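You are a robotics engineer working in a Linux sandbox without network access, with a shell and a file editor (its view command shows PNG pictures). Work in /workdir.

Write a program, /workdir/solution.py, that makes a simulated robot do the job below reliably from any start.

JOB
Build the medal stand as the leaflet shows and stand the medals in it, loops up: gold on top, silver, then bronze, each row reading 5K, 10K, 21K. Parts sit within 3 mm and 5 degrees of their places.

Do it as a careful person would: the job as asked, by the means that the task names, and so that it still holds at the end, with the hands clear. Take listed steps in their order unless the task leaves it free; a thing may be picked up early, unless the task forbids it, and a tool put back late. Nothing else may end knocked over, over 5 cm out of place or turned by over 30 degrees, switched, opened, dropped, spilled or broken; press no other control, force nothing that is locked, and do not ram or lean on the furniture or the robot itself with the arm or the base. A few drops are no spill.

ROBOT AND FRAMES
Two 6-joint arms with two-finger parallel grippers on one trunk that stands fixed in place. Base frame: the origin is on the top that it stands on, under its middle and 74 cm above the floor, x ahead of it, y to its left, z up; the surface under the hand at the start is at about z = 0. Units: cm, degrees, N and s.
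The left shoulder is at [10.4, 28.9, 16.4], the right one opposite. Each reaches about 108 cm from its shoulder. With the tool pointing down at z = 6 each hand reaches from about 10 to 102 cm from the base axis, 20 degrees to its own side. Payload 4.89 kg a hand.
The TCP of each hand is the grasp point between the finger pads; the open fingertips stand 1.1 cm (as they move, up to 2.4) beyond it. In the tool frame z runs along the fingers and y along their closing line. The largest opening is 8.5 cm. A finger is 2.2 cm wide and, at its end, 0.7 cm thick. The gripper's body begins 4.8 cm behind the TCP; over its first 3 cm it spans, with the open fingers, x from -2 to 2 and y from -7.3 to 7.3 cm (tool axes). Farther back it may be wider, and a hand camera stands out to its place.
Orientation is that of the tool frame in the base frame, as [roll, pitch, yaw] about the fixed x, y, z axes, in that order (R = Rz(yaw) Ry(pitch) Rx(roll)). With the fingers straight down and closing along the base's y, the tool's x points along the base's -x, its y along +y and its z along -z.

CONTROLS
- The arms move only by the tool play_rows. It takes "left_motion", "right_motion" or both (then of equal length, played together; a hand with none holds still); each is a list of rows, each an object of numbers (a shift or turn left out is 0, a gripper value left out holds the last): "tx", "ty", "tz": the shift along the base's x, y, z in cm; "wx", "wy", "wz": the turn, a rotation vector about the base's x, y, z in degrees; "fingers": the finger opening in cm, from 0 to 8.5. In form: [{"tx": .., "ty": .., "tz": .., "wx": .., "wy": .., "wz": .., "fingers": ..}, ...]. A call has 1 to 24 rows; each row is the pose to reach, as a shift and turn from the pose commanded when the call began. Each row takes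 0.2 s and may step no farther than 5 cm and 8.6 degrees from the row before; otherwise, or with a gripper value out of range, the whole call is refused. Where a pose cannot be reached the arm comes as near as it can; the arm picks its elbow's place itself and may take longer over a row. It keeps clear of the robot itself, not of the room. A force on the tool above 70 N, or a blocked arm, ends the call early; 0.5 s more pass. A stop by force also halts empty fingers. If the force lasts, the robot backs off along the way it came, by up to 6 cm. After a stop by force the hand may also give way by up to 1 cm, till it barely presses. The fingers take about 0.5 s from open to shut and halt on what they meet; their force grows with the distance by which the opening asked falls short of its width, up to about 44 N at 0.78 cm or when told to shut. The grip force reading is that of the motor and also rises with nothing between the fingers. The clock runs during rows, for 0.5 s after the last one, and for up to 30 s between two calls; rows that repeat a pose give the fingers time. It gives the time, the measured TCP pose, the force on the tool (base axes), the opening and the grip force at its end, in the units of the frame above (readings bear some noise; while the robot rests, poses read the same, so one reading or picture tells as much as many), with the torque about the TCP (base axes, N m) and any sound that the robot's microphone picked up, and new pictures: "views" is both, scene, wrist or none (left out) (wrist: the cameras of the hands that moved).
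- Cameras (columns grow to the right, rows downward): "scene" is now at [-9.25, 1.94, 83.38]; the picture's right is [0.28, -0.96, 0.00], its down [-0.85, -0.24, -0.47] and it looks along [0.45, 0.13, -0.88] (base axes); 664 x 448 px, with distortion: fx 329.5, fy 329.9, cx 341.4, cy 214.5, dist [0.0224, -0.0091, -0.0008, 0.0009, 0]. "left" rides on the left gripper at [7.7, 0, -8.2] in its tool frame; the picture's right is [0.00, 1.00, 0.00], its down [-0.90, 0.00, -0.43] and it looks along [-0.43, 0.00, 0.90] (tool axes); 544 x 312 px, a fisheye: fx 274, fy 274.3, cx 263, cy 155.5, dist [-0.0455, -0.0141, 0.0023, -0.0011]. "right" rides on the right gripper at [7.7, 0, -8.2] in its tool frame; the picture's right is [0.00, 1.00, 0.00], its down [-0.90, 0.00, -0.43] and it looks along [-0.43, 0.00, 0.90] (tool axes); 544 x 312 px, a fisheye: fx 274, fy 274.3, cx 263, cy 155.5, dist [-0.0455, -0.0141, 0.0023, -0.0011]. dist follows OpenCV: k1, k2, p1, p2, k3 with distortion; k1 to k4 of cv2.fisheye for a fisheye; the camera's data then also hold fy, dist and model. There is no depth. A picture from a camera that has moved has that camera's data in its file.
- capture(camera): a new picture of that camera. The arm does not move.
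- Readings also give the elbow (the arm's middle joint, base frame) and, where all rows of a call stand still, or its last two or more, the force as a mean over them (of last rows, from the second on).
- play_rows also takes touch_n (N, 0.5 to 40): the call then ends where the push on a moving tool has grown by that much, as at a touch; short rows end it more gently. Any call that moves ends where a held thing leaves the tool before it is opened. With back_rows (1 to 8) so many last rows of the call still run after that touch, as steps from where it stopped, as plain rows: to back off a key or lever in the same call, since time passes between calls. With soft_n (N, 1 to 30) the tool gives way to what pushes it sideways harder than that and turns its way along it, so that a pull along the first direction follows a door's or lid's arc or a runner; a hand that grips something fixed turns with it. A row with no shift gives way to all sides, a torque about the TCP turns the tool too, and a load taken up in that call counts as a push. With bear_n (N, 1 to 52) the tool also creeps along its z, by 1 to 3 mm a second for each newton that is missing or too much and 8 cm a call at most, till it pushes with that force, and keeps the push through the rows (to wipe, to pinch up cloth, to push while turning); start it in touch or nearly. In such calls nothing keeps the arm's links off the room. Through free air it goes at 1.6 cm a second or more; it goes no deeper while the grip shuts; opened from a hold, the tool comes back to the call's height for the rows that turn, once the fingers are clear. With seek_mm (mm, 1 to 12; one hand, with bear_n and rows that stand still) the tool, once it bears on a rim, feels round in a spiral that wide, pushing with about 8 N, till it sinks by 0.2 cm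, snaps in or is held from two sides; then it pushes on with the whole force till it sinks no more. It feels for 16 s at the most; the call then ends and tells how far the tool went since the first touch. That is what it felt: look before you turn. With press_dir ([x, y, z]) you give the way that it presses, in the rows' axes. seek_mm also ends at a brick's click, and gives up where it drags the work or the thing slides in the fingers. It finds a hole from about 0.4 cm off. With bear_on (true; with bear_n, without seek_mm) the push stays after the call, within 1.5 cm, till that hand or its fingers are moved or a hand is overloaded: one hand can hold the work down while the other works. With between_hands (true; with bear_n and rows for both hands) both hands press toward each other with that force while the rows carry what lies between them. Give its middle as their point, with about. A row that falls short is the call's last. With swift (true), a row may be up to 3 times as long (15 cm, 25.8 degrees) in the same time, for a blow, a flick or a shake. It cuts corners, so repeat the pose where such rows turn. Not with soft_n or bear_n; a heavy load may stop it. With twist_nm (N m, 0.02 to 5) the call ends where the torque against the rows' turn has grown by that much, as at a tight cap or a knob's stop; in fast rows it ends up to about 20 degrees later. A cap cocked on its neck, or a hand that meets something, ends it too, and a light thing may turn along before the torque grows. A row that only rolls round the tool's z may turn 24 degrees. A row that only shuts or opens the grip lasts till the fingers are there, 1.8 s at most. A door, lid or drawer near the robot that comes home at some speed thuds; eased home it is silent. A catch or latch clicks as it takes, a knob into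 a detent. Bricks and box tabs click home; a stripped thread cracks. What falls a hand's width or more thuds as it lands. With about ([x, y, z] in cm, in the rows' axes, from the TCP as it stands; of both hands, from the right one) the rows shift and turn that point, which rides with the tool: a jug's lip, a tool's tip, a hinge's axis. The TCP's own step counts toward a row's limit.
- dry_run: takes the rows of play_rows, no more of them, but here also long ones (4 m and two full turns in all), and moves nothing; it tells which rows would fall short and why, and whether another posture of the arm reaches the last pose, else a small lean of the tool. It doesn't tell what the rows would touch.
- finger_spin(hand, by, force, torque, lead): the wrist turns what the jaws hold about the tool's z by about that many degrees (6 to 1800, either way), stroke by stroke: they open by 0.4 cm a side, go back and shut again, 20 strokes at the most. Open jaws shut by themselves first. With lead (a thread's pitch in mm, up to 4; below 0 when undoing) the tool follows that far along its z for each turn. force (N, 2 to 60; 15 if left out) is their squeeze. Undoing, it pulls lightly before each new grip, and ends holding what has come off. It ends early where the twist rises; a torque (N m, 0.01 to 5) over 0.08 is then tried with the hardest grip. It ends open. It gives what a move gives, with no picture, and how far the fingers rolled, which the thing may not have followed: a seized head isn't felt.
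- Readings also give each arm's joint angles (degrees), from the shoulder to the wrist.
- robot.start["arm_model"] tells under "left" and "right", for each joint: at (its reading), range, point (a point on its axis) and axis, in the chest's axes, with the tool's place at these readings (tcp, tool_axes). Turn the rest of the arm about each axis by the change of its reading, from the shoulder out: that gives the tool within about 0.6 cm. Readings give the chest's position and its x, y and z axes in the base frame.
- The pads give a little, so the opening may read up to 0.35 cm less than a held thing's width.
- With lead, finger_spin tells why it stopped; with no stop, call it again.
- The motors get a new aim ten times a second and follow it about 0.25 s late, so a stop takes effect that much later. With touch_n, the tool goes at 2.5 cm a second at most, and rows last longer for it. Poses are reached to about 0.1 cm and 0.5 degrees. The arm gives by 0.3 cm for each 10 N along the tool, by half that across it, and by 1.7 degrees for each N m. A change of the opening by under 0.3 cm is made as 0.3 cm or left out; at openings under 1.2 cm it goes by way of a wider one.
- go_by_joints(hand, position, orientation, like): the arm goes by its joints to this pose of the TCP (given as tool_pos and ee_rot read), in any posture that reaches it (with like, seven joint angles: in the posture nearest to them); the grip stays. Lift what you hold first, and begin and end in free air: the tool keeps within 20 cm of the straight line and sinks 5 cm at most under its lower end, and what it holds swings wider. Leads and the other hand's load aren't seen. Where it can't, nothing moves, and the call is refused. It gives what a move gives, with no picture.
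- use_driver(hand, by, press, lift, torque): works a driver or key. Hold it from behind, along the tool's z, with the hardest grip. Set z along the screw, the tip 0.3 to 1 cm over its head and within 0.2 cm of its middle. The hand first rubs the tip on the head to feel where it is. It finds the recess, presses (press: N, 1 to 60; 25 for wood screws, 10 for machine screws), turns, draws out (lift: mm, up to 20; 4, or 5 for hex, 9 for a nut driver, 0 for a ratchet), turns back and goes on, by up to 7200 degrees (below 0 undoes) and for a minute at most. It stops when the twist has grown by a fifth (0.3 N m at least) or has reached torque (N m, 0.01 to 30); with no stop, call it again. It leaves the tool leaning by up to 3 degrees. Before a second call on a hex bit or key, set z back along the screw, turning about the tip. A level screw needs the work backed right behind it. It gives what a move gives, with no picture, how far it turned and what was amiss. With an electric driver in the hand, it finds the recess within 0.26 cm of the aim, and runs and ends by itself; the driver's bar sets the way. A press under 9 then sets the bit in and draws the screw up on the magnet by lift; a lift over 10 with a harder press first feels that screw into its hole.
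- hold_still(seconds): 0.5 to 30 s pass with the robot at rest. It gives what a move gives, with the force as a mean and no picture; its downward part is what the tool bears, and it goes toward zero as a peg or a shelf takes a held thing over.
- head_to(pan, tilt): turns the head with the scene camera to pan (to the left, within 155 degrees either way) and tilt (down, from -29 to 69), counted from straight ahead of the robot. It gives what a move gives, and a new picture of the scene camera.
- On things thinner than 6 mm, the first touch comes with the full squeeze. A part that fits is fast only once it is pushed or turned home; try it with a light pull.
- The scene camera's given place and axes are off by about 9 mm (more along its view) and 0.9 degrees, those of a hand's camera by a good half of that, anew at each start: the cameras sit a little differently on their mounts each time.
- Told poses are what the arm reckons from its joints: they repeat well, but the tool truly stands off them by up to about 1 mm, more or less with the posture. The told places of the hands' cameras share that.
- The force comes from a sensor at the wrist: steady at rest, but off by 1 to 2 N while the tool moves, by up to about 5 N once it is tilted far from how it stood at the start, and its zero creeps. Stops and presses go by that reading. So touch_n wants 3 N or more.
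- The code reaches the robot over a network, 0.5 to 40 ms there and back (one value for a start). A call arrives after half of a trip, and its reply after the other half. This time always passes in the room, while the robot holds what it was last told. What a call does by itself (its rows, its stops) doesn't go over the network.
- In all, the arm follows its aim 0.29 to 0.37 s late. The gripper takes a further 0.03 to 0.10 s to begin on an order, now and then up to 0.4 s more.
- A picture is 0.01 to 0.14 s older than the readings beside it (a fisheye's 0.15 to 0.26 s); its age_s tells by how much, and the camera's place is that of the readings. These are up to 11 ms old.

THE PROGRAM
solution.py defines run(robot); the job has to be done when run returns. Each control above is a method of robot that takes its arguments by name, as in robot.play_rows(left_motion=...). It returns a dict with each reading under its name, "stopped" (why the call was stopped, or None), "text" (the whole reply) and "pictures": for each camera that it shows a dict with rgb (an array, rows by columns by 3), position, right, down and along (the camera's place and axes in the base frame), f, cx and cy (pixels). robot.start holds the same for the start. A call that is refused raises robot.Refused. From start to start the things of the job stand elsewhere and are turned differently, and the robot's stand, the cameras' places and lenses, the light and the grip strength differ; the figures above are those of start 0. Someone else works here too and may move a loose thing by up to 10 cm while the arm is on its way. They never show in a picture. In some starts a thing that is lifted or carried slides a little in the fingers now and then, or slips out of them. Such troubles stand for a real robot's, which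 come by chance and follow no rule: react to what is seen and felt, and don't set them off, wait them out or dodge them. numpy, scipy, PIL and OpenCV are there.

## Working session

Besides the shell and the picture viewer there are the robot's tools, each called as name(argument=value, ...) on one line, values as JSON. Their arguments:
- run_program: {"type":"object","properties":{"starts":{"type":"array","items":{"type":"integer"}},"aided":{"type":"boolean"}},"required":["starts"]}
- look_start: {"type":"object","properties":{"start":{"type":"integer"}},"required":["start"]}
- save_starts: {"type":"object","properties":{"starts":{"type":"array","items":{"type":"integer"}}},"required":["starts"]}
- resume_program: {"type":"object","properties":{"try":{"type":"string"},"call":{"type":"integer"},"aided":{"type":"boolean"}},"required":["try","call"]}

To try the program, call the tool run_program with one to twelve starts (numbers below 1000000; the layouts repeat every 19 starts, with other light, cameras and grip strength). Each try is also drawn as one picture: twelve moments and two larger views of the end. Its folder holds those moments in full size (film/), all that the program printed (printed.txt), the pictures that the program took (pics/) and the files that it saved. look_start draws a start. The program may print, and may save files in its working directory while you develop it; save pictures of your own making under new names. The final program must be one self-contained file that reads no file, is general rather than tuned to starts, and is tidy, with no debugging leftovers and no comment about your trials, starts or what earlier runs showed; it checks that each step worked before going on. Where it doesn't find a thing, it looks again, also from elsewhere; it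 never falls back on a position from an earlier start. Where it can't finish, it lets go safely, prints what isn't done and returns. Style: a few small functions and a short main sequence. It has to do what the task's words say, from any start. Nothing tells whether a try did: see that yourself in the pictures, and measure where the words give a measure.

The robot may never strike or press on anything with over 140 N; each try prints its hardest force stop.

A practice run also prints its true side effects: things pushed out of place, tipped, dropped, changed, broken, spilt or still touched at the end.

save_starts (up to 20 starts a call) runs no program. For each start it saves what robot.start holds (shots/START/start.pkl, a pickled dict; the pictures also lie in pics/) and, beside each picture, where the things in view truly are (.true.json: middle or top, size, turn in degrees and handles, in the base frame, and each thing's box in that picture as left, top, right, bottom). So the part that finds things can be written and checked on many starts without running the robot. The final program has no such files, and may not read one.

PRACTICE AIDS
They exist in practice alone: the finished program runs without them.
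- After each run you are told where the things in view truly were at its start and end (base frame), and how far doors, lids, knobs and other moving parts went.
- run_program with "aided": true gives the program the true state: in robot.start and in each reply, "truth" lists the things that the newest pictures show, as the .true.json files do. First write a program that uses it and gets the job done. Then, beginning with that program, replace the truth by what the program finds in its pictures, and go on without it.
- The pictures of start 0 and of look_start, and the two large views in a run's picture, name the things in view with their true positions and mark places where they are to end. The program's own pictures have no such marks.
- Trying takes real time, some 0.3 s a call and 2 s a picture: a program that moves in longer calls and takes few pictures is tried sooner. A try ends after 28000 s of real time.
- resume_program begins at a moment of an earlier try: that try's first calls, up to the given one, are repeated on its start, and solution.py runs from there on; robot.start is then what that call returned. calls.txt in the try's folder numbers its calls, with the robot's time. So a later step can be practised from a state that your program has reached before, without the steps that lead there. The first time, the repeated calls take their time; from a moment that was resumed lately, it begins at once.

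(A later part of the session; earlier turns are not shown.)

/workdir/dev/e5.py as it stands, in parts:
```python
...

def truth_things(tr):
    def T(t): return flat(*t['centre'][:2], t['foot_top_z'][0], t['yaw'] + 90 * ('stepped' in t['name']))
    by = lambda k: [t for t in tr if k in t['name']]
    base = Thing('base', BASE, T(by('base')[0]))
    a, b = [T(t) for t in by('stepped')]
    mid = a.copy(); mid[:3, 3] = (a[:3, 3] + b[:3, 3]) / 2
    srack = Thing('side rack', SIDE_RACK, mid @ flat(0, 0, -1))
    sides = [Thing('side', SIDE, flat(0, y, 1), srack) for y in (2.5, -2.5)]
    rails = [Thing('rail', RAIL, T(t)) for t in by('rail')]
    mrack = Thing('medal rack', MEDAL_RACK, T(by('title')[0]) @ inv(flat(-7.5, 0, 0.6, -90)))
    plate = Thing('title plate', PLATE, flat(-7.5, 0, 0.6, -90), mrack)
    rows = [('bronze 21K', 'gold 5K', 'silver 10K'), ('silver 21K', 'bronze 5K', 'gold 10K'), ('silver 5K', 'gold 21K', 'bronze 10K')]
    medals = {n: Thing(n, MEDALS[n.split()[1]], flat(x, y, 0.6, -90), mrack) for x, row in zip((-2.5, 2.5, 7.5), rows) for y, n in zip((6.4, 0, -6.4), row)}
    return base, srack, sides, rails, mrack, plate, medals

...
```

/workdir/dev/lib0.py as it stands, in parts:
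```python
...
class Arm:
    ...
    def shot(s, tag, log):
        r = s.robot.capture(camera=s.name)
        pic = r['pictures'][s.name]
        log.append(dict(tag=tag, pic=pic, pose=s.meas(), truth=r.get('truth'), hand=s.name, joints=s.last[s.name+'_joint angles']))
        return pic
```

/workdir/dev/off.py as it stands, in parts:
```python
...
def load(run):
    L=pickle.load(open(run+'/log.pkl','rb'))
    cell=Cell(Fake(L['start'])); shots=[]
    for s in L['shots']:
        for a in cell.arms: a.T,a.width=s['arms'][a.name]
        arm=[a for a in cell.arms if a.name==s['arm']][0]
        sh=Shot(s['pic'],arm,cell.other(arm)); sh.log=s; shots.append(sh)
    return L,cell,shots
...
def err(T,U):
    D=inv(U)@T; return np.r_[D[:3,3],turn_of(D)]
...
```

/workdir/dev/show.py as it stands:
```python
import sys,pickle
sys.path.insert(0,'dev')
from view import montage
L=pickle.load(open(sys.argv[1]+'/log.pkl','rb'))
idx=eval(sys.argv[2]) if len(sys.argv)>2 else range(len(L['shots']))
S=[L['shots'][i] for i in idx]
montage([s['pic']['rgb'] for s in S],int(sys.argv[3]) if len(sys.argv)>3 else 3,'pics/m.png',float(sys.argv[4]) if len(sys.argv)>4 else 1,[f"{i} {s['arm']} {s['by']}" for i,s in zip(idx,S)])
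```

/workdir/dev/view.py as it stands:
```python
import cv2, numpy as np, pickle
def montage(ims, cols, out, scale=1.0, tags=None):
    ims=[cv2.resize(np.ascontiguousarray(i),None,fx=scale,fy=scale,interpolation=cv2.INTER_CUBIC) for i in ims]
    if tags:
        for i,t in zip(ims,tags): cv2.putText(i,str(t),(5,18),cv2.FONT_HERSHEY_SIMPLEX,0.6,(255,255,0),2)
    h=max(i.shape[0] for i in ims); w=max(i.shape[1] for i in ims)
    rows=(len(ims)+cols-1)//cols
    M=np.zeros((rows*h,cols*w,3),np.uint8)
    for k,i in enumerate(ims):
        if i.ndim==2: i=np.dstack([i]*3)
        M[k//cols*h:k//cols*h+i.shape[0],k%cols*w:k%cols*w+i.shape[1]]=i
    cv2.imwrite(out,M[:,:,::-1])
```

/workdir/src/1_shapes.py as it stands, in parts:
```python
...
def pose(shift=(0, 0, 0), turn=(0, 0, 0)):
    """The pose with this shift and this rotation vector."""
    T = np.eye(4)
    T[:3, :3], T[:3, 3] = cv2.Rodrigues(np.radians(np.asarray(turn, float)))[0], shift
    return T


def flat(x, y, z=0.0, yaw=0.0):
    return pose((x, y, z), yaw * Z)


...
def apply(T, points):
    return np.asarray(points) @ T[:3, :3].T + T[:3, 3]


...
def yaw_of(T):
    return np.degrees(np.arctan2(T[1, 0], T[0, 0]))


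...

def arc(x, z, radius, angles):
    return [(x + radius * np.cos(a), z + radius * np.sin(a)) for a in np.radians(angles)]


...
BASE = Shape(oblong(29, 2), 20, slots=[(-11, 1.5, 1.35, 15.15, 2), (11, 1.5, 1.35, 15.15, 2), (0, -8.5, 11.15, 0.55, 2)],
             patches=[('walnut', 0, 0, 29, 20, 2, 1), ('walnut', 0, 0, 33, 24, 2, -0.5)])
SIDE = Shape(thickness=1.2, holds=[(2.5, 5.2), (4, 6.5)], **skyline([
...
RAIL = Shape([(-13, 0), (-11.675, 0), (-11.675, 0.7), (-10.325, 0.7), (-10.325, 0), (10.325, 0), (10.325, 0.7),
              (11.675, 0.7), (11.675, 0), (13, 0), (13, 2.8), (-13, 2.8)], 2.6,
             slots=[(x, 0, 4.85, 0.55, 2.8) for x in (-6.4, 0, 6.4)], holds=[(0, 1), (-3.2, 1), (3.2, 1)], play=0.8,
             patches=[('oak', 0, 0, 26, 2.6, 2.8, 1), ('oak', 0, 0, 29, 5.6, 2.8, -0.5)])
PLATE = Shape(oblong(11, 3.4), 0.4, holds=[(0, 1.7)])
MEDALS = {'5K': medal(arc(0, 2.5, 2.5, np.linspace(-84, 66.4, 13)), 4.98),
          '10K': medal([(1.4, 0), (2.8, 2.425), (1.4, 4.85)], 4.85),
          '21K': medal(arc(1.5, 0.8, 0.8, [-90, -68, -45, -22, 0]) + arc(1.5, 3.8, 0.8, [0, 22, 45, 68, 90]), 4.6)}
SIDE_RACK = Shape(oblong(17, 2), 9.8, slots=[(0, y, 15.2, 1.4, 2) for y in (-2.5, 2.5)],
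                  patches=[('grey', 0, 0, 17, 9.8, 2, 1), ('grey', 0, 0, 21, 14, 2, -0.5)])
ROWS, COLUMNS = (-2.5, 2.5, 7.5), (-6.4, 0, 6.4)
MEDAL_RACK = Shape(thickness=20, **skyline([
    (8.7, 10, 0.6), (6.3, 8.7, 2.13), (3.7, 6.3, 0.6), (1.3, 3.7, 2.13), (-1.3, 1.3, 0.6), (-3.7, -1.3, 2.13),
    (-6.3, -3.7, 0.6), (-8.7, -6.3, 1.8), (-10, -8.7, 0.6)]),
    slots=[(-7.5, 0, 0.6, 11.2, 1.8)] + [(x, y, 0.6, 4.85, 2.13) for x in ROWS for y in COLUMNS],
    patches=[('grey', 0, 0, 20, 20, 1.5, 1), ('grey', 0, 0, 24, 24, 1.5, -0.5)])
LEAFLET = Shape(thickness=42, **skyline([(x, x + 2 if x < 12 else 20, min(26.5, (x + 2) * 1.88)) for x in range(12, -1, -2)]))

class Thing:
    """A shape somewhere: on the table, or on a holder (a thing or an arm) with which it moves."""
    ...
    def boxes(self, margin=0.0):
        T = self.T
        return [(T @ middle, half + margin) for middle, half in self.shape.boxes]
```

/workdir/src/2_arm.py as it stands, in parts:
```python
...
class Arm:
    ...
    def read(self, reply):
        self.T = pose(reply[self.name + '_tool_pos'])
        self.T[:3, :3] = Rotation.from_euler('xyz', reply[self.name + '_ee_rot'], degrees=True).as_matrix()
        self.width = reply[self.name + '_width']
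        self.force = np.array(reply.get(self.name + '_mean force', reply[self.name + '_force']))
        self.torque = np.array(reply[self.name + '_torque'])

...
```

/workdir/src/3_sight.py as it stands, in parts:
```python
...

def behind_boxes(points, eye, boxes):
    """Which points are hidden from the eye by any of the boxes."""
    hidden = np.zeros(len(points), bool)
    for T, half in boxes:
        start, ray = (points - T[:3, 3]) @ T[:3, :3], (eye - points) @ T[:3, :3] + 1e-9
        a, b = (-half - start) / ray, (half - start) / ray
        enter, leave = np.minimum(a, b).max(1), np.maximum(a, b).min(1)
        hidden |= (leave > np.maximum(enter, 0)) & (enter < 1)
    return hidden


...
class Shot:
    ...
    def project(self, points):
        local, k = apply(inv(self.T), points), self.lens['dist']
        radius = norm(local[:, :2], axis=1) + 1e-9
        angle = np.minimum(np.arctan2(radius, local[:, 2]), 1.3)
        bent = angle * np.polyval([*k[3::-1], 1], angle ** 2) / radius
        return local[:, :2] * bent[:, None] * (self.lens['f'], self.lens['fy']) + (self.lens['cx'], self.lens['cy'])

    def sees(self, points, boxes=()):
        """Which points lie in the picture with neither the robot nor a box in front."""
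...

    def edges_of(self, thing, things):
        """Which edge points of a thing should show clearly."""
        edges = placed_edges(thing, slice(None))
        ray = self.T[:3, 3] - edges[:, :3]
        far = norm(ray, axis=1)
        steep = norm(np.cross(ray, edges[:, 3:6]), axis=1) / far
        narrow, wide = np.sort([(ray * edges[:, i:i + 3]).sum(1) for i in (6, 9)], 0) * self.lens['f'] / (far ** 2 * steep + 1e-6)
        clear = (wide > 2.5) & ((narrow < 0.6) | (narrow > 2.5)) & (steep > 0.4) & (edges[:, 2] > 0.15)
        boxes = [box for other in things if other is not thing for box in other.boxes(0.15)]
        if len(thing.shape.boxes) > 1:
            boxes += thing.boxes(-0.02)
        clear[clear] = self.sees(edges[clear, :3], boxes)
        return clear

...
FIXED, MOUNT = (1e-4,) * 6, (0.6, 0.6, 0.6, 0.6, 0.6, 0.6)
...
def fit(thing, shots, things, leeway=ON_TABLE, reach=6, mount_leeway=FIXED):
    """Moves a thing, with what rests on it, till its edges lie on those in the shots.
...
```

```bash
cd /workdir && cat >> dev/off.py <<'E'
_src=open('/workdir/dev/e5.py').read(); exec(_src[_src.index('def truth_things'):_src.index('def run')])
SURVEYS=sorted(glob.glob('/workdir/runs/008_*'))+['/workdir/runs/006_start1','/workdir/runs/006_start3']
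E
cat > dev/t6.py <<'E'
exec(open('/workdir/dev/off.py').read())
def white(shot):
    im=shot.image[::4,::4].reshape(-1,3); 
    lum=im.mean(1); b=im[(lum>np.percentile(lum,55))&(lum<np.percentile(lum,95))]
    return np.median(b,0)
def white2(shot):
    P=np.stack(np.meshgrid(np.arange(0,70,2.),np.arange(-60,70,2.),[0.]),-1).reshape(-1,3)
    P=P[shot.sees(P)]; px=shot.project(P).round().astype(int); c=shot.image[px[:,1],px[:,0]]
    lum=c.mean(1); return np.median(c[lum>np.percentile(lum,50)],0)
ims=[]
for run in SURVEYS:
    L,cell,shots=load(run)
    base,srack,sides,rails,mrack,plate,medals=truth_things(L['start']['truth'])
    n=len(shots)//2
    print(run[-11:])
    for sh in (shots[2],shots[n+1]):
        w=white2(sh); out=[sh.arm.name[0],str(w.round())]
        for name,P in (('wal',apply(base.T,[(x,y,2) for x in (-7,-3,3,7) for y in (-5,0,5)])),('oak',np.vstack([apply(r.T,[(x,0,2.8) for x in (-11,-10,10,11)]) for r in rails])),('grey',apply(mrack.T,[(x,y,1.5) for x in (-5,0,5,9) for y in (-7,0,7)])),('side',np.vstack([apply(r.T,[(-5,0,3.4),(0,0,6.4),(5,0,9.4)]) for r in sides]))):
            P=P[sh.sees(P)]
            if len(P)<3: continue
            px=sh.project(P).round().astype(int); c=np.log(np.median(sh.image[px[:,1],px[:,0]],0)/w)
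            out.append(f"{name} {c.mean():.2f} {c[0]-c[1]:.2f} {c[1]-c[2]:.2f}")
        print('  ',' | '.join(out))
E
python dev/t6.py; python dev/show.py runs/008_start11 "[0,1,2,6,7,8]" 3 0.9
```

```text
/008_start0
   r | [157. 151. 138.] | wal -0.90 0.27 0.20 | oak -0.28 0.07 0.07 | grey -0.93 -0.05 -0.09 | side -0.87 0.06 0.16
   l | [186. 185. 172.] | wal -0.82 0.25 0.16 | oak -0.58 0.22 0.35 | grey -1.01 -0.06 -0.09 | side -0.90 0.31 0.33
008_start10
   r | [162. 151. 140.] | wal -0.85 0.28 0.14 | oak -0.27 0.16 0.26 | grey -1.03 -0.05 -0.09 | side -0.97 0.25 0.33
   l | [153. 151. 142.] | wal -0.81 0.28 0.18 | oak -0.41 0.22 0.35 | grey -1.06 -0.05 -0.09 | side -0.82 0.31 0.32
008_start11
   r | [188. 177. 155.] | wal -0.91 0.28 0.25 | oak -0.46 0.21 0.40 | grey -0.98 -0.03 -0.08 | side -0.91 0.36 0.43
   l | [171. 163. 140.] | wal -0.87 0.28 0.23 | oak -0.44 0.15 0.30 | grey -1.20 -0.03 -0.07 | side -1.17 0.20 0.08
/008_start2
   r | [129. 131. 124.] | wal -0.83 0.25 0.17 | oak -0.50 0.22 0.36 | grey -1.14 -0.04 -0.04 | side -1.17 0.39 0.48
   l | [163. 172. 165.] | wal -0.82 0.24 0.16 | oak -0.46 0.13 0.31 | grey -1.09 -0.05 -0.07 | side -1.05 0.13 0.08
/008_start4
   r | [138. 138. 124.] | wal -0.89 0.29 0.22 | oak -0.23 0.09 0.17 | grey -1.24 -0.04 -0.10 | side -0.86 0.19 0.21
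   l | [144. 142. 130.] | wal -0.87 0.27 0.15 | oak -0.40 0.21 0.32 | grey -1.06 0.07 -0.04 | side -0.81 0.17 0.06
/008_start5
   r | [140. 131. 114.] | wal -0.88 0.28 0.18 | oak -0.57 0.23 0.37 | grey -1.07 -0.04 -0.13 | side -1.03 0.36 0.44
   l | [164. 153. 133.] | wal -0.81 0.24 0.14 | oak -0.63 0.24 0.42 | grey -1.56 -0.04 -0.07 | side -1.09 0.34 0.42
/008_start6
   r | [141. 146. 140.] | wal -0.72 0.22 0.11 | oak -0.39 0.21 0.30 | grey -1.12 -0.05 -0.01 | side -0.84 0.15 0.05
   l | [186. 185. 175.] | wal -0.72 0.23 0.14 | oak -0.40 0.20 0.33 | grey -1.03 -0.01 -0.07 | side -0.69 0.23 0.27
/008_start7
   r | [139. 137. 130.] | wal -0.87 0.25 0.16 | oak -0.52 0.22 0.38 | grey -0.98 -0.04 -0.11 | side -1.01 0.36 0.43
   l | [126. 128. 122.] | wal -0.87 0.26 0.14 | oak -0.56 0.22 0.37 | grey -0.95 -0.03 -0.10 | side -0.89 0.14 0.13
/008_start8
   r | [149. 145. 129.] | wal -0.91 0.27 0.20 | oak -0.41 0.23 0.36 | grey -1.28 -0.06 -0.11 | side -0.84 0.33 0.36
   l | [142. 137. 123.] | wal -0.87 0.26 0.20 | oak -0.57 0.24 0.43 | grey -1.28 -0.06 -0.10 | side -0.75 0.35 0.29
/008_start9
   r | [177. 171. 158.] | wal -0.75 0.26 0.20 | oak -0.31 0.19 0.34 | grey -1.19 -0.02 -0.07 | side -0.55 0.29 0.24
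   l | [165. 158. 146.] | wal -0.86 0.29 0.24 | oak -0.25 0.17 0.30 | grey -1.08 -0.04 0.01 | side -0.58 0.32 0.34
/006_start1
   l | [161. 153. 136.] | wal -0.86 0.27 0.20 | oak -0.47 0.22 0.37 | grey -1.08 -0.05 -0.08 | side -1.18 0.33 0.38
   r | [150. 146. 132.] | wal -0.88 0.29 0.23 | grey -1.05 -0.04 -0.10 | side -0.80 0.30 0.35
/006_start3
   l | [175. 162. 149.] | wal -0.77 0.26 0.19 | oak -0.45 0.24 0.41 | grey -1.03 -0.03 -0.08 | side -0.77 0.31 0.37
   r | [162. 163. 153.] | wal -0.77 0.27 0.16 | oak -0.40 0.22 0.38 | grey -1.16 -0.05 -0.09 | side -0.80 0.32 0.37
```

View /workdir/pics/m.png

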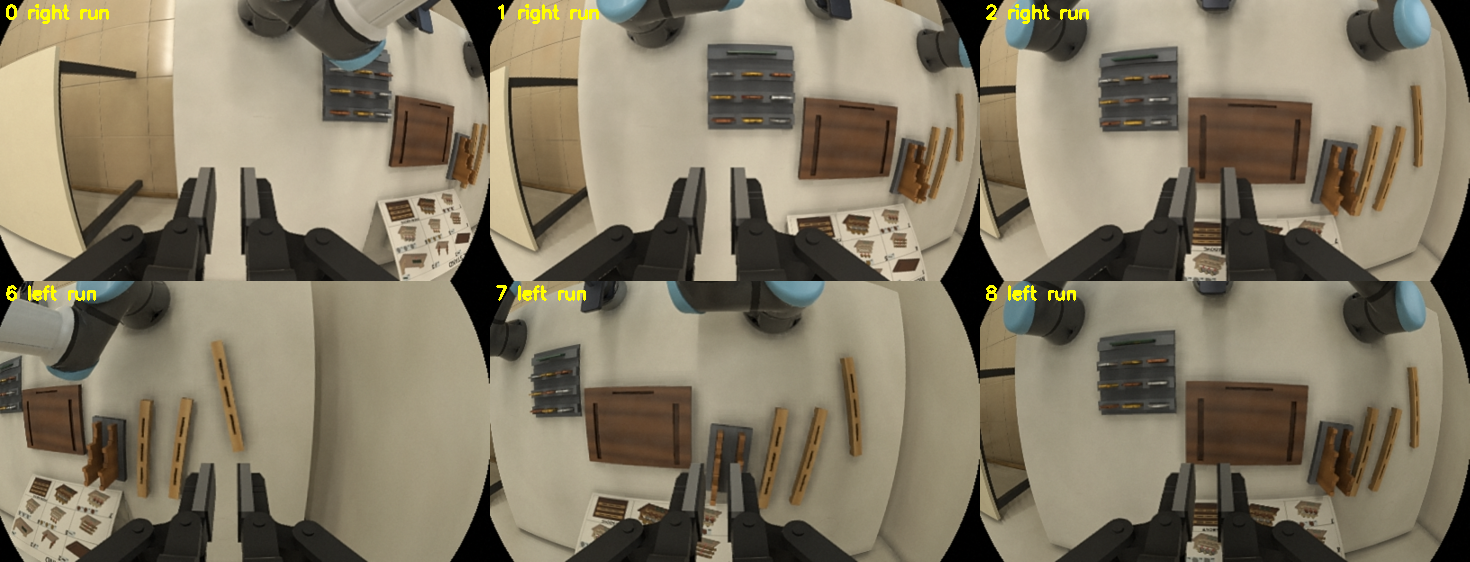

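```bash
cd /workdir && cat > dev/t7.py <<'E'
exec(open('/workdir/dev/off.py').read())
L,cell,shots=load('runs/006_start1')
base,srack,sides,rails,mrack,plate,medals=truth_things(L['start']['truth'])
for idx in (range(7),range(7,14)): fit(base,[shots[i] for i in idx],[base],reach=16,mount_leeway=MOUNT)
def rect(shot,T,xr,yr,s=12):
    a=np.arange(xr[0]*s,xr[1]*s)/s; b=np.arange(yr[1]*s,yr[0]*s,-1)/s
    P=np.stack([*np.meshgrid(a,b),np.zeros((len(b),len(a)))],-1)
    uv=shot.project(apply(T,P.reshape(-1,3))).reshape(len(b),len(a),2).astype(np.float32)
    im=cv2.remap(shot.lens['rgb'],uv,None,cv2.INTER_CUBIC); im=(255*np.clip(im/200.,0,1)**0.8).astype(np.uint8)
    return im
from scipy.optimize import minimize
def sheet(p): return flat(p[0],p[1],0,p[2]-90)@pose(turn=p[3]*X)
def cost(p):
    ims=[cv2.GaussianBlur(rect(shots[i],sheet(p),(-15,15),(1,14),4).astype(np.float32).mean(2),(0,0),1) for i in (0,1,8,9,7)]
    ims=[(i-i.mean())/i.std() for i in ims]; return np.var(ims,0).mean()
ims=[rect(shots[i],flat(30,0,0,-90),(-40,40),(0,50),6) for i in (0,2,8,9)]
p=[39.3,6,3,62]
ims=[rect(shots[i],sheet(p),(-26,26),(-3,33)) for i in (0,4,8,9)]
for im in ims:
    for x in range(-25,26,5):
        for y in range(0,31,5): cv2.circle(im,((x+26)*12,(33-y)*12),2 if x or y else 5,(255,0,0),-1)
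montage(ims,2,'pics/m.png')
E
python dev/t7.py
```

```text
(no output)
```

View /workdir/pics/m.png

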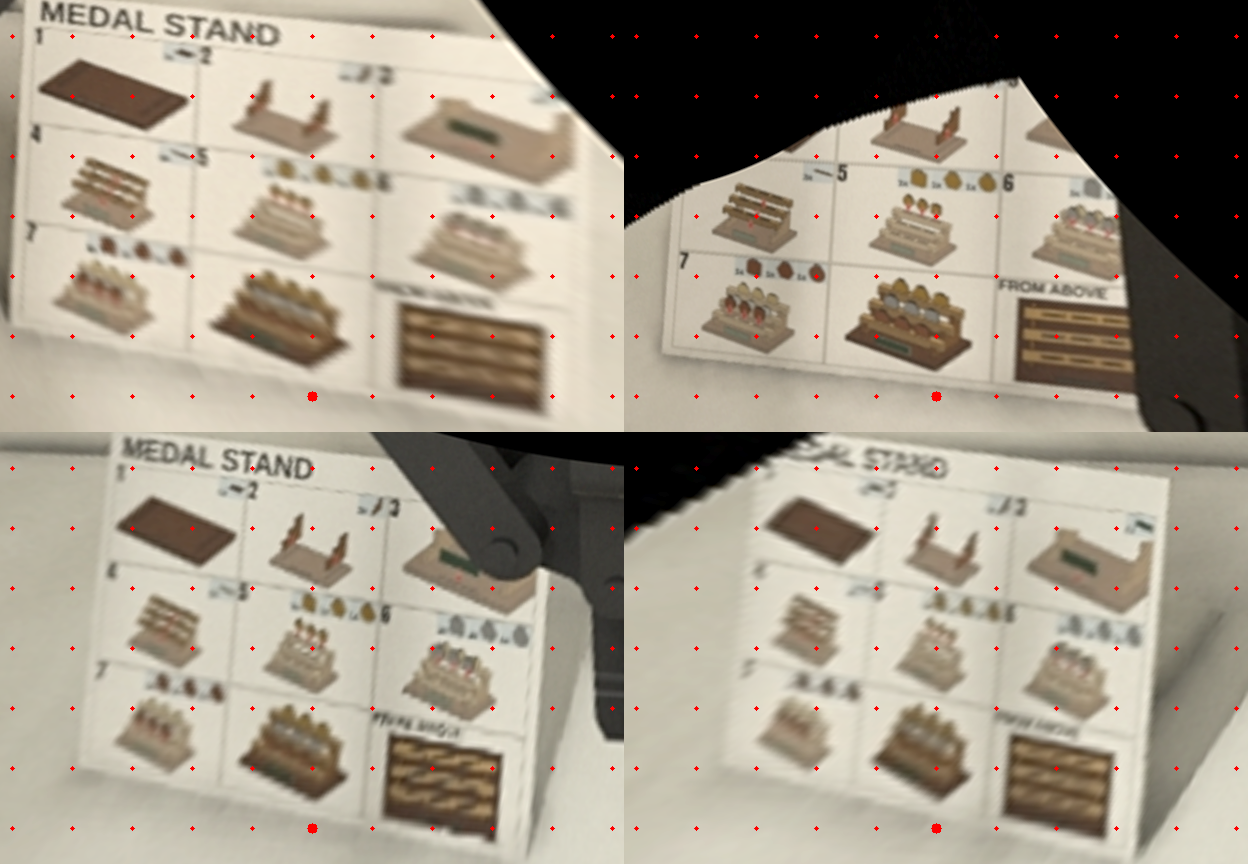

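```bash
cd /workdir && python - <<'E'
p='src/1_shapes.py'; s=open(p).read()
s=s.replace("""patches=[('walnut', 0, 0, 29, 20, 2, 1), ('walnut', 0, 0, 33, 24, 2, -0.5)])""","""patches=framed('walnut', 29, 20, 2))""")
s=s.replace("""patches=[('oak', 0, 0, 26, 2.6, 2.8, 1), ('oak', 0, 0, 29, 5.6, 2.8, -0.5)])""","""patches=framed('oak', 26, 2.6, 2.8))""")
s=s.replace("""patches=[('grey', 0, 0, 17, 9.8, 2, 1), ('grey', 0, 0, 21, 14, 2, -0.5)])""","""patches=framed('grey', 17, 9.8, 2) + framed('teak', 15, 6.2, 5))""")
s=s.replace("""patches=[('grey', 0, 0, 20, 20, 1.5, 1), ('grey', 0, 0, 24, 24, 1.5, -0.5)])""","""patches=framed('grey', 20, 20, 2))""")
s=s.replace("""for x in range(12, -1, -2)]))""","""for x in range(12, -1, -2)]),
                patches=[('print', 0.47 * up, y, 2.4, width, 0.88 * up, weight) for y, up, width, weight in (
                    (13.5, 22, 8, 1), (5.5, 22, 2, -0.5), (21, 22, 2, -0.5), (-13.7, 22, 8, 0.3), (0, 4.6, 8, 1),
                    (-13.7, 4.6, 11, 1), (-6.5, 4.6, 1.5, -1), (7, 4.6, 3, -1), (-21.5, 4.6, 2, -1))])""")
s=s.replace('''def arc(x''','''def framed(colour, length, width, z):
    """Patches for an oblong of a colour that has other colours round it."""
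    return [(colour, 0, 0, length, width, z, 1), (colour, 0, 0, length + 3, width + 3, z, -0.9)]


def arc(x''')
open(p,'w').write(s)
p='src/3_sight.py'; s=open(p).read()
s=s.replace('''    def edges_of(self''','''    def colours(self, points):
        pixel = np.clip(self.project(points).round().astype(int), 0, np.array(self.image.shape[1::-1]) - 1)
        return self.image[pixel[:, 1], pixel[:, 0]] + 1

    def tints(self, points):
        """Brightness, red over green and green over blue at these points, as logarithms and against the table's."""
        table = flat_grid(0)[::17]
        table = self.colours(table[self.sees(table) & (norm(table[:, :2] - (35, 0), axis=1) < 65)])
        r, g, b = np.log(self.colours(points) / np.median(table[table.sum(1) >= np.median(table.sum(1))], 0)).T
        return np.c_[(r + g + b) / 3, r - g, g - b]

    def edges_of(self''')
s=s.replace('''def behind_boxes''','''GRID = 0.6
TABLE = np.stack(np.meshgrid(np.arange(-8, 80, GRID), np.arange(-75, 90, GRID), indexing='ij'), -1)


def flat_grid(z):
    return np.c_[TABLE.reshape(-1, 2), np.full(TABLE[..., 0].size, z)]


def behind_boxes''')
open(p,'w').write(s)
E
cat > src/3b_find.py <<'E'


# ---------------------------------------------------------------- finding

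TINTS = {'walnut': ((-0.85, 0.26, 0.18), (0.35, 0.07, 0.08)), 'oak': ((-0.45, 0.22, 0.37), (0.3, 0.06, 0.09)),
         'teak': ((-1, 0.35, 0.42), (0.5, 0.08, 0.13)), 'grey': ((-1.1, -0.04, -0.09), (0.45, 0.07, 0.08)),
         'print': ((-0.9, 0.25, 0.3), (0.5, 0.13, 0.2))}


def colour_map(shots, colour, z):
    """How well the table's places, at a height, show a colour in the shots."""
    points, (mean, spread) = flat_grid(z), TINTS[colour]
    weights = np.array([shot.sees(points) / norm(points - shot.T[:3, 3], axis=1) ** 2 for shot in shots])
    likeness = np.array([np.exp(-(((shot.tints(points) - mean) / spread) ** 2).sum(1) / 2) for shot in shots])
    return np.float32((weights * likeness).sum(0) / (weights.sum(0) + 2e-5)).reshape(TABLE.shape[:2])


def candidates(shape, shots):
    """Places on the table where the colours suit a shape, the best first."""
    maps = {key: colour_map(shots, *key) for key in {(patch[0], patch[5]) for patch in shape.patches}}
    span, yaws, scores = np.arange(-42, 43) * GRID, np.arange(0, 360, 3), []
    for yaw in yaws:
        u, v = np.moveaxis(np.stack(np.meshgrid(span, span, indexing='ij'), -1) @ flat(0, 0, 0, yaw)[:2, :2], -1, 0)
        kernels = dict.fromkeys(maps, 0)
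        for colour, x, y, length, width, z, weight in shape.patches:
            inside = np.clip(np.minimum(length / 2 - abs(u - x), width / 2 - abs(v - y)) / GRID + 0.5, 0, 1)
            kernels[colour, z] += weight * inside / inside.sum()
        scores.append(sum(cv2.filter2D(maps[key], -1, np.float32(kernels[key]), borderType=cv2.BORDER_CONSTANT) for key in maps))
    score, turn = np.max(scores, 0).ravel(), yaws[np.argmax(scores, 0)].ravel()
    while score.max() > 0.03:
        T = flat(*flat_grid(0)[score.argmax()], turn[score.argmax()])
        yield T, score.max()
        x, y, _ = np.abs(apply(inv(T), flat_grid(0)).T)
        score[(x < shape.length * 0.7) & (y < shape.thickness * 0.7)] = 0
E
mv src/3b_find.py src/5_find.py
cat > dev/t8.py <<'E'
exec(open('/workdir/dev/off.py').read())
ims=[]
for run in SURVEYS:
    L,cell,shots=load(run)
    base,srack,sides,rails,mrack,plate,medals=truth_things(L['start']['truth'])
    n=len(shots)//2; out=[run[-8:]]
    def rep(shape,sh,truths,k,sym):
        c=list(itertools.islice(candidates(shape,sh),k+1)); o=[]
        for T,s in c:
            e=min((err(T,t.T) for t in truths),key=lambda e:norm(e[:2]))
            o.append(f"{s:.2f}({norm(e[:2]):.1f},{(e[5]+sym/2)%sym-sym/2:.0f})")
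        return ' '.join(o)
    t0=time.process_time()
    out+=['B',rep(BASE,shots[:3],[base],1,180),rep(BASE,shots[n:n+3],[base],1,180)]
    for idx in (shots[:n],shots[n:]): fit(base,idx,[base],reach=16,mount_leeway=MOUNT)
    out+=['R',rep(RAIL,shots,rails,3,180),'S',rep(SIDE_RACK,shots,[srack],1,180),'M',rep(MEDAL_RACK,shots,[mrack],1,90)]
    c=list(itertools.islice(candidates(LEAFLET,shots),2)); out+=['L',[(T[:2,3].round().tolist(),round(yaw_of(T)),round(float(s),2)) for T,s in c]]
    print(*out,round(time.process_time()-t0))
    sh=shots[2]; im=sh.lens['rgb'].copy()
    for p in sh.project(apply(c[0][0],[(0.47*v,u,0.88*v) for u in np.linspace(-21,21,22) for v in (0,30)]+[(0.47*v,u,0.88*v) for u in (-21,21) for v in range(0,30,2)])): cv2.circle(im,tuple(p.round().astype(int)),2,(255,0,0),-1)
    ims.append(im[100:])
montage(ims,3,'pics/m.png',0.8)
E
python dev/t8.py
```

```text
8_start0 B 0.18(1.3,-3) 0.04(15.6,84) 0.18(0.6,0) 0.04(14.1,72) R 0.27(0.1,0) 0.24(0.3,0) 0.23(0.5,-1) 0.11(2.1,-13) S 0.21(2.3,5) 0.19(39.2,-13) M 0.16(1.4,-0) 0.04(45.1,6) L [([47.0, -2.0], -12, 1.69), ([32.0, 46.0], -159, 0.92)] 9
_start10 B 0.18(1.3,1) 0.03(15.9,88) 0.20(0.6,1) 0.04(14.0,76) R 0.29(0.4,0) 0.24(0.7,3) 0.22(0.4,2) 0.10(1.3,-9) S 0.22(2.5,5) 0.18(47.9,20) M 0.15(0.7,-1) 0.05(51.3,-19) L [([59.0, -17.0], 174, 1.62), ([45.0, 10.0], -129, 0.93)] 9
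_start11 B 0.17(0.6,-1) 0.04(16.0,-85) 0.19(1.0,2) 0.04(15.1,-82) R 0.30(0.2,0) 0.30(0.1,1) 0.28(0.1,0) 0.12(7.3,-38) S 0.19(2.5,7) 0.18(47.8,4) M 0.15(1.2,0) 0.04(24.9,-39) L [([60.0, -1.0], 177, 1.61), ([44.0, 2.0], -126, 0.91)] 9
8_start2 B 0.15(0.4,1) 0.04(14.2,-5) 0.16(0.9,1) 0.04(13.8,-80) R 0.27(0.6,1) 0.22(0.3,0) 0.15(0.3,0) 0.09(15.2,-11) S 0.19(46.9,-2) 0.17(2.7,4) M 0.16(1.3,0) 0.06(32.1,-45) L [([56.0, 1.0], -21, 1.41), ([18.0, -0.0], 75, 0.89)] 9
8_start4 B 0.17(1.0,0) 0.04(15.1,-90) 0.17(1.3,0) 0.03(15.6,-78) R 0.26(0.3,1) 0.22(0.6,0) 0.21(0.3,1) 0.10(2.3,12) S 0.20(45.5,-27) 0.19(2.6,6) M 0.16(1.3,1) 0.04(25.3,-32) L [([54.0, -7.0], 0, 1.41), ([39.0, 32.0], -93, 0.9)] 9
8_start5 B 0.16(1.0,1) 0.03(14.8,-83) 0.16(1.0,-2) 0.04(14.2,88) R 0.26(0.3,0) 0.26(0.6,0) 0.23(0.3,0) 0.10(4.6,-21) S 0.20(3.0,3) 0.17(49.2,-24) M 0.15(0.5,1) 0.04(51.7,19) L [([54.0, 19.0], -12, 1.38), ([54.0, 56.0], -132, 0.96)] 9
8_start6 B 0.17(1.0,-1) 0.03(13.0,89) 0.14(1.1,-1) 0.04(14.4,89) R 0.31(0.4,0) 0.30(0.5,0) 0.29(0.2,2) 0.13(2.5,-12) S 0.23(2.5,3) 0.20(41.0,3) M 0.17(0.7,-2) 0.04(44.8,1) L [([48.0, 1.0], 0, 1.66), ([27.0, 4.0], 24, 0.98)] 9
8_start7 B 0.17(0.4,1) 0.04(14.3,-89) 0.16(0.9,1) 0.04(15.4,-83) R 0.28(0.3,-2) 0.28(0.2,-1) 0.27(0.4,1) 0.10(9.4,11) S 0.19(2.9,4) 0.19(44.9,-29) M 0.16(1.6,1) 0.06(25.0,-35) L [([55.0, -12.0], 177, 1.47), ([30.0, 26.0], 24, 0.98)] 9
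8_start8 B 0.17(0.1,0) 0.04(14.5,87) 0.18(0.8,0) 0.04(14.7,-81) R 0.28(0.4,0) 0.28(0.4,0) 0.25(0.3,1) 0.10(6.6,-36) S 0.20(50.9,-22) 0.20(2.3,8) M 0.16(1.1,0) 0.04(54.0,24) L [([56.0, -0.0], -15, 1.44), ([47.0, 32.0], -93, 0.87)] 9
8_start9 B 0.15(0.5,0) 0.04(20.9,-3) 0.18(0.4,0) 0.04(14.7,-87) R 0.24(0.1,0) 0.22(0.2,-1) 0.21(0.5,-1) 0.11(1.7,8) S 0.20(44.3,-41) 0.16(54.8,-41) M 0.16(0.5,1) 0.05(14.7,-8) L [([41.0, -2.0], 0, 2.08), ([12.0, -16.0], 63, 0.86)] 9
6_start1 B 0.15(0.4,0) 0.03(20.6,-6) 0.17(0.8,0) 0.03(14.0,87) R 0.32(0.4,-1) 0.32(0.3,-1) 0.30(0.3,0) 0.13(4.4,24) S 0.20(41.0,-10) 0.19(2.9,2) M 0.16(0.9,0) 0.04(47.9,27) L [([41.0, 8.0], -6, 2.06), ([27.0, 50.0], -141, 1.04)] 10
6_start3 B 0.19(0.6,-1) 0.04(15.0,-76) 0.18(1.0,-1) 0.04(14.6,89) R 0.32(0.5,0) 0.30(0.2,1) 0.26(0.2,-1) 0.12(2.1,11) S 0.21(2.5,1) 0.20(49.9,7) M 0.16(1.4,0) 0.05(14.6,3) L [([56.0, -23.0], -15, 1.45), ([42.0, -7.0], -126, 0.86)] 10
```

View /workdir/pics/m.png

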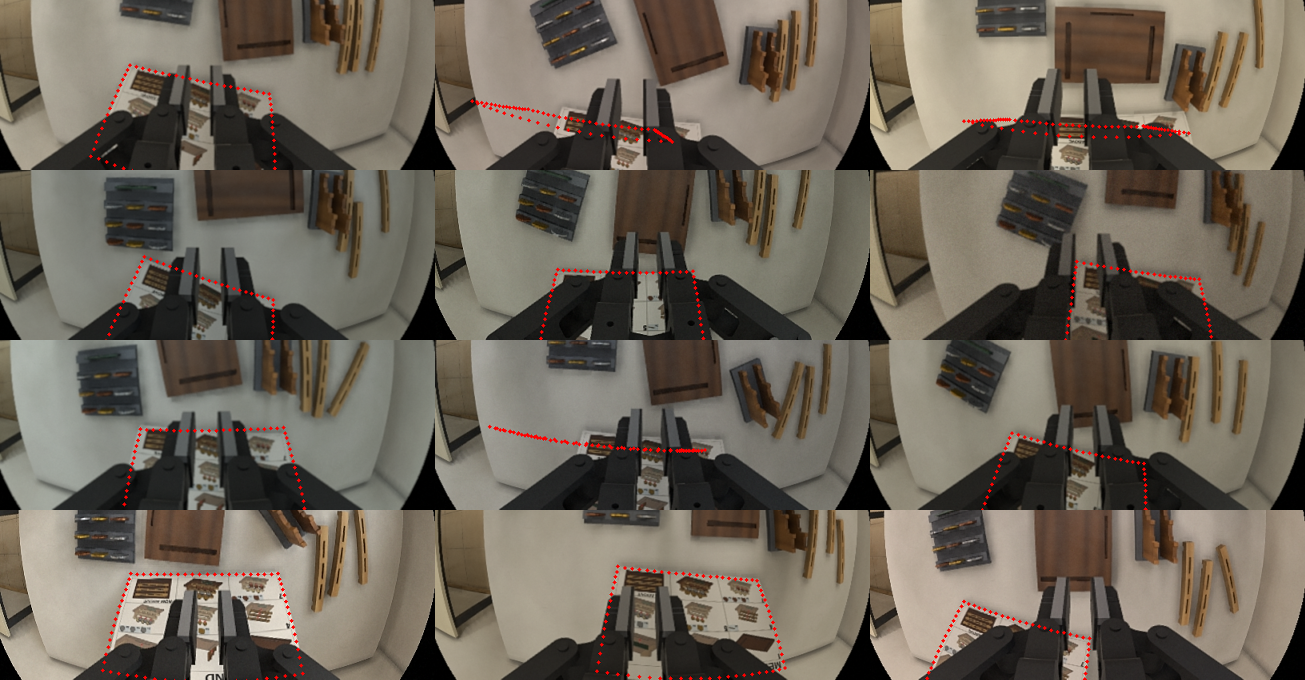

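```bash
cd /workdir && python - <<'E'
p='src/1_shapes.py'; s=open(p).read()
s=s.replace('''def framed(colour, length, width, z):
    """Patches for an oblong of a colour that has other colours round it."""
    return [(colour, 0, 0, length, width, z, 1), (colour, 0, 0, length + 3, width + 3, z, -0.9)]''','''def framed(colour, length, width, z, x=0, y=0):
    """Patches for an oblong of a colour that has other colours round it."""
    return [(colour, x, y, length, width, z, 1), (colour, x, y, length + 3, width + 3, z, -0.9)]''')
s=s.replace("""framed('grey', 17, 9.8, 2) + framed('teak', 15, 6.2, 5))""","""framed('grey', 17, 9.8, 2) + [patch for x, y in itertools.product((0, 2.5, 5), (-2.5, 2.5))
                                                        for patch in framed('teak', 15 - 2 * x, 1.2, 4.2 + 1.2 * x, x, y)])""")
open(p,'w').write(s)
p='src/5_find.py'; s=open(p).read()
s=s.replace("def candidates(shape, shots):","def candidates(shape, shots, yaws=np.arange(0, 360, 3)):").replace("span, yaws, scores = np.arange(-42, 43) * GRID, np.arange(0, 360, 3), []","span, scores = np.arange(-42, 43) * GRID, []")
s+='''

def fit_best(thing, places, shots, things, **options):
    """Fits a thing from each of some places, and leaves it where it matches best."""
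    tried = []
    for thing.place in places:
        tried.append((fit(thing, shots, things, **options), thing.place))
    match, thing.place = max(tried, key=lambda result: result[0])
    return [round(t[0], 2) for t in tried]
'''
open(p,'w').write(s)
E
cat > dev/t8.py <<'E'
exec(open('/workdir/dev/off.py').read())
ims=[]
for run in SURVEYS:
    L,cell,shots=load(run)
    base,srack,sides,rails,mrack,plate,medals=truth_things(L['start']['truth'])
    n=len(shots)//2; out=[run[-8:]]
    def rep(shape,sh,truths,k,sym):
        c=list(itertools.islice(candidates(shape,sh),k+1)); o=[]
        for T,s in c:
            e=min((err(T,t.T) for t in truths),key=lambda e:norm(e[:2]))
            o.append(f"{s:.2f}({norm(e[:2]):.1f},{(e[5]+sym/2)%sym-sym/2:.0f})")
        return c[0][0],' '.join(o)
    def show(t,T0): e=err(t.T,T0); return f"({e[0]:.2f} {e[1]:.2f} {e[5]:.1f})"
    T0=base.T.copy(); T,_=rep(BASE,shots[:3],[base],1,180); ms=[]
    for turn in (0,180):
        shots[0].arm.mount=np.eye(4); base.place=T@flat(0,0,0,turn); ms.append((fit(base,shots[:n],[base],reach=20,mount_leeway=MOUNT),base.place,shots[0].arm.mount))
    m,base.place,shots[0].arm.mount=max(ms,key=lambda r:r[0])
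    m2=fit(base,shots[n:],[base],reach=20,mount_leeway=MOUNT)
    out+=['B',np.round([x[0] for x in ms]+[m2],2),show(base,T0)]
    T,o=rep(SIDE_RACK,shots,[srack],1,360); T0=srack.T.copy(); out+=['S',o,fit_best(srack,[T,T@flat(0,0,0,180)],shots,[base,srack,*sides],reach=10),show(srack,T0)]
    T,o=rep(MEDAL_RACK,shots,[mrack],1,90); T0=mrack.T.copy()
    for m in medals.values(): m.shape=MEDALS['21K']
    out+=['M',fit_best(mrack,[T@flat(0,0,0,a) for a in (0,90,180,270)],shots,[base,mrack,plate,*medals.values()],reach=10),show(mrack,T0)]
    o=[]
    for T,s in itertools.islice(candidates(RAIL,shots),4):
        r=Thing('',RAIL,T); o.append(round(fit(r,shots,[r,srack,*sides,base],reach=7),2))
    c=list(itertools.islice(candidates(LEAFLET,shots,np.arange(-60,61,3)),1)); out+=['R',o,'L',[(T[:2,3].round().tolist(),round(yaw_of(T)),round(float(s),2)) for T,s in c]]
    print(*[str(x).replace('np.float64','').replace('(0.','(.') for x in out])
E
python dev/t8.py
```

```text
8_start0 B [0.98 0.71 0.98] (-0.13 0.04 -0.5) S 1.32(.3,-1) 0.55(7.6,23) [(.87), (.59)] (-0.06 0.01 -0.1) M [(.38), (.69), (.28), (.77)] (-0.08 -0.04 0.0) R [(.92), (.87), (.92), (.47)] L [([47.0, -2.0], -12, 1.69)]
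_start10 B [0.99 0.72 0.98] (.00 -0.10 0.4) S 1.31(.4,-1) 0.54(8.2,29) [(.82), (.57)] (-0.04 -0.08 -0.3) M [(.79), (.46), (.66), (.43)] (-0.05 -0.02 -0.1) R [(.9), (.91), (.9), (.3)] L [([56.0, -3.0], -9, 1.5)]
_start11 B [0.69 0.97 0.97] (-0.05 -0.09 0.5) S 1.21(.1,1) 0.45(9.9,145) [(.86), (.56)] (-0.05 -0.00 0.2) M [(.8), (.45), (.7), (.37)] (-0.02 0.03 0.4) R [(.93), (.9), (.93), (.37)] L [([57.0, 12.0], 0, 1.36)]
8_start2 B [0.68 0.99 0.98] (.06 -0.01 -0.3) S 1.20(.3,-2) 0.56(12.1,-176) [(.92), (.6)] (.03 -0.01 -0.4) M [(.44), (.69), (.35), (.77)] (-0.03 -0.03 0.2) R [(.87), (.92), (.94), (.22)] L [([56.0, 1.0], -21, 1.41)]
8_start4 B [0.98 0.7  0.96] (-0.08 0.03 -0.0) S 0.96(.3,0) 0.44(7.6,21) [(.92), (.62)] (.08 -0.08 0.2) M [(.48), (.68), (.45), (.76)] (.05 0.03 0.3) R [(.93), (.89), (.92), (.55)] L [([54.0, -7.0], 0, 1.41)]
8_start5 B [0.73 0.98 0.96] (.04 -0.07 -0.0) S 1.46(.1,0) 0.53(7.6,27) [(.89), (.47)] (.04 0.00 -0.3) M [(.51), (.74), (.54), (.81)] (.09 0.04 0.0) R [(.85), (.85), (.94), (.12)] L [([54.0, 19.0], -12, 1.38)]
8_start6 B [0.97 0.68 0.96] (-0.04 -0.02 -0.3) S 1.53(.2,0) 0.60(7.6,24) [(.89), (.57)] (-0.03 -0.08 -0.4) M [(.8), (.36), (.72), (.39)] (-0.04 -0.01 -0.3) R [(.91), (.96), (.93), (.42)] L [([48.0, 1.0], 0, 1.67)]
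8_start7 B [0.72 0.98 0.98] (-0.13 -0.09 0.4) S 1.77(.5,1) 0.61(12.7,-164) [(.85), (.56)] (.06 0.10 0.4) M [(.41), (.7), (.41), (.78)] (.05 0.15 0.4) R [(.88), (.9), (.89), (.22)] L [([51.0, 2.0], -6, 1.4)]
8_start8 B [0.67 0.97 0.97] (-0.00 -0.06 0.4) S 1.40(.2,2) 0.51(8.8,140) [(.76), (.51)] (.07 -0.03 -0.3) M [(.43), (.71), (.44), (.8)] (.01 0.07 0.1) R [(.67), (.85), (.8), (.21)] L [([56.0, -0.0], -15, 1.44)]
8_start9 B [0.66 0.98 0.98] (-0.08 0.02 0.5) S 0.93(.3,-2) 0.42(11.8,-134) [(.86), (.58)] (-0.01 0.04 -0.5) M [(.44), (.78), (.46), (.82)] (-0.02 0.06 0.1) R [(.87), (.93), (.9), (.51)] L [([41.0, -2.0], 0, 2.08)]
6_start1 B [0.96 0.68 0.96] (-0.13 -0.03 -0.4) S 1.49(.2,2) 0.52(6.9,20) [(.92), (.56)] (-0.06 -0.02 0.3) M [(.4), (.7), (.4), (.8)] (-0.03 0.06 0.3) R [(.87), (.9), (.89), (.35)] L [([41.0, 8.0], -6, 2.06)]
6_start3 B [0.72 0.98 0.96] (-0.07 0.01 -0.5) S 1.25(.4,1) 0.50(7.6,25) [(.91), (.53)] (.05 0.01 -0.0) M [(.8), (.43), (.7), (.37)] (.08 -0.14 -0.4) R [(.82), (.88), (.91), (.46)] L [([56.0, -23.0], -15, 1.45)]
```

```bash
cd /workdir && ls src dev && cat src/5_find.py | tail -15 && cat > dev/t9.py <<'E'
exec(open('/workdir/dev/off.py').read())
L,cell,shots=load('runs/007_start3')
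for s in shots[14:]: s.arm.mount=s.log['mount']
base,srack,sides,rails,mrack,plate,medals=truth_things(L['start']['truth'])
things=[mrack,plate,*medals.values()]
FACE=np.array([(x,0,z) for x in np.arange(-1.2,1.3,0.3) for z in np.arange(2.2,4.3,0.3)])
for i in (1,2,9,13,20,32,33):
    sh=shots[i]; print(i,round(fit(mrack,[sh],things),2))
    for n,m in sorted(medals.items()):
        P=apply(m.T,FACE); P=P[sh.sees(P,[b for t in things if t is not m for b in t.boxes()])]
        ray=sh.T[:3,3]-m.T[:3,3]; c=abs(ray@m.T[:3,1])/norm(ray)
        if len(P)>10 and c>0.35: print('   ',n,round(c,2),np.median(sh.tints(P),0).round(2))
E
python dev/t9.py
```

```text
dev:
an_dry.py
an_dry2.py
b1.pkl
cam.py
dry2.pkl
e1.py
e2.py
e3.py
e4.py
e5.py
fix2.pkl
kin.py
lib0.py
meas.py
meas2.py
meas3.py
off.py
ortho_scene.py
show.py
t1.py
t2.py
t3.py
t4.py
t5.py
t6.py
t7.py
t8.py
view.py
wrap.py

src:
1_shapes.py
2_arm.py
3_sight.py
4_cell.py
5_find.py
6_handle.py
    score, turn = np.max(scores, 0).ravel(), yaws[np.argmax(scores, 0)].ravel()
    while score.max() > 0.03:
        T = flat(*flat_grid(0)[score.argmax()], turn[score.argmax()])
        yield T, score.max()
        x, y, _ = np.abs(apply(inv(T), flat_grid(0)).T)
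        score[(x < shape.length * 0.7) & (y < shape.thickness * 0.7)] = 0


def fit_best(thing, places, shots, things, **options):
    """Fits a thing from each of some places, and leaves it where it matches best."""
    tried = []
    for thing.place in places:
        tried.append((fit(thing, shots, things, **options), thing.place))
    match, thing.place = max(tried, key=lambda result: result[0])
    return [round(t[0], 2) for t in tried]
1 0.8
2 0.86
9 0.84
13 0.0
20 0.66
    bronze 10K 0.54 [-1.41  0.5   0.55]
    bronze 5K 0.46 [-1.78  0.51  0.55]
    gold 10K 0.39 [-1.07  0.23  0.88]
    gold 21K 0.61 [-1.54  0.25  1.34]
    silver 21K 0.52 [-1.05 -0.04 -0.1 ]
    silver 5K 0.67 [-1.06 -0.05 -0.09]
32 0.66
    bronze 10K 0.37 [-1.5   0.44  0.37]
    gold 21K 0.41 [-1.47  0.24  1.12]
    silver 5K 0.43 [-1.05 -0.05 -0.1 ]
33 0.59
    bronze 21K 0.53 [-1.98  0.56  0.59]
    bronze 5K 0.4 [-1.89  0.49  0.45]
    gold 10K 0.36 [-1.04  0.24  0.76]
    gold 5K 0.49 [-0.79 -0.04 -0.08]
    silver 10K 0.45 [-0.66 -0.    0.  ]
    silver 21K 0.44 [-1.17 -0.03 -0.07]
```

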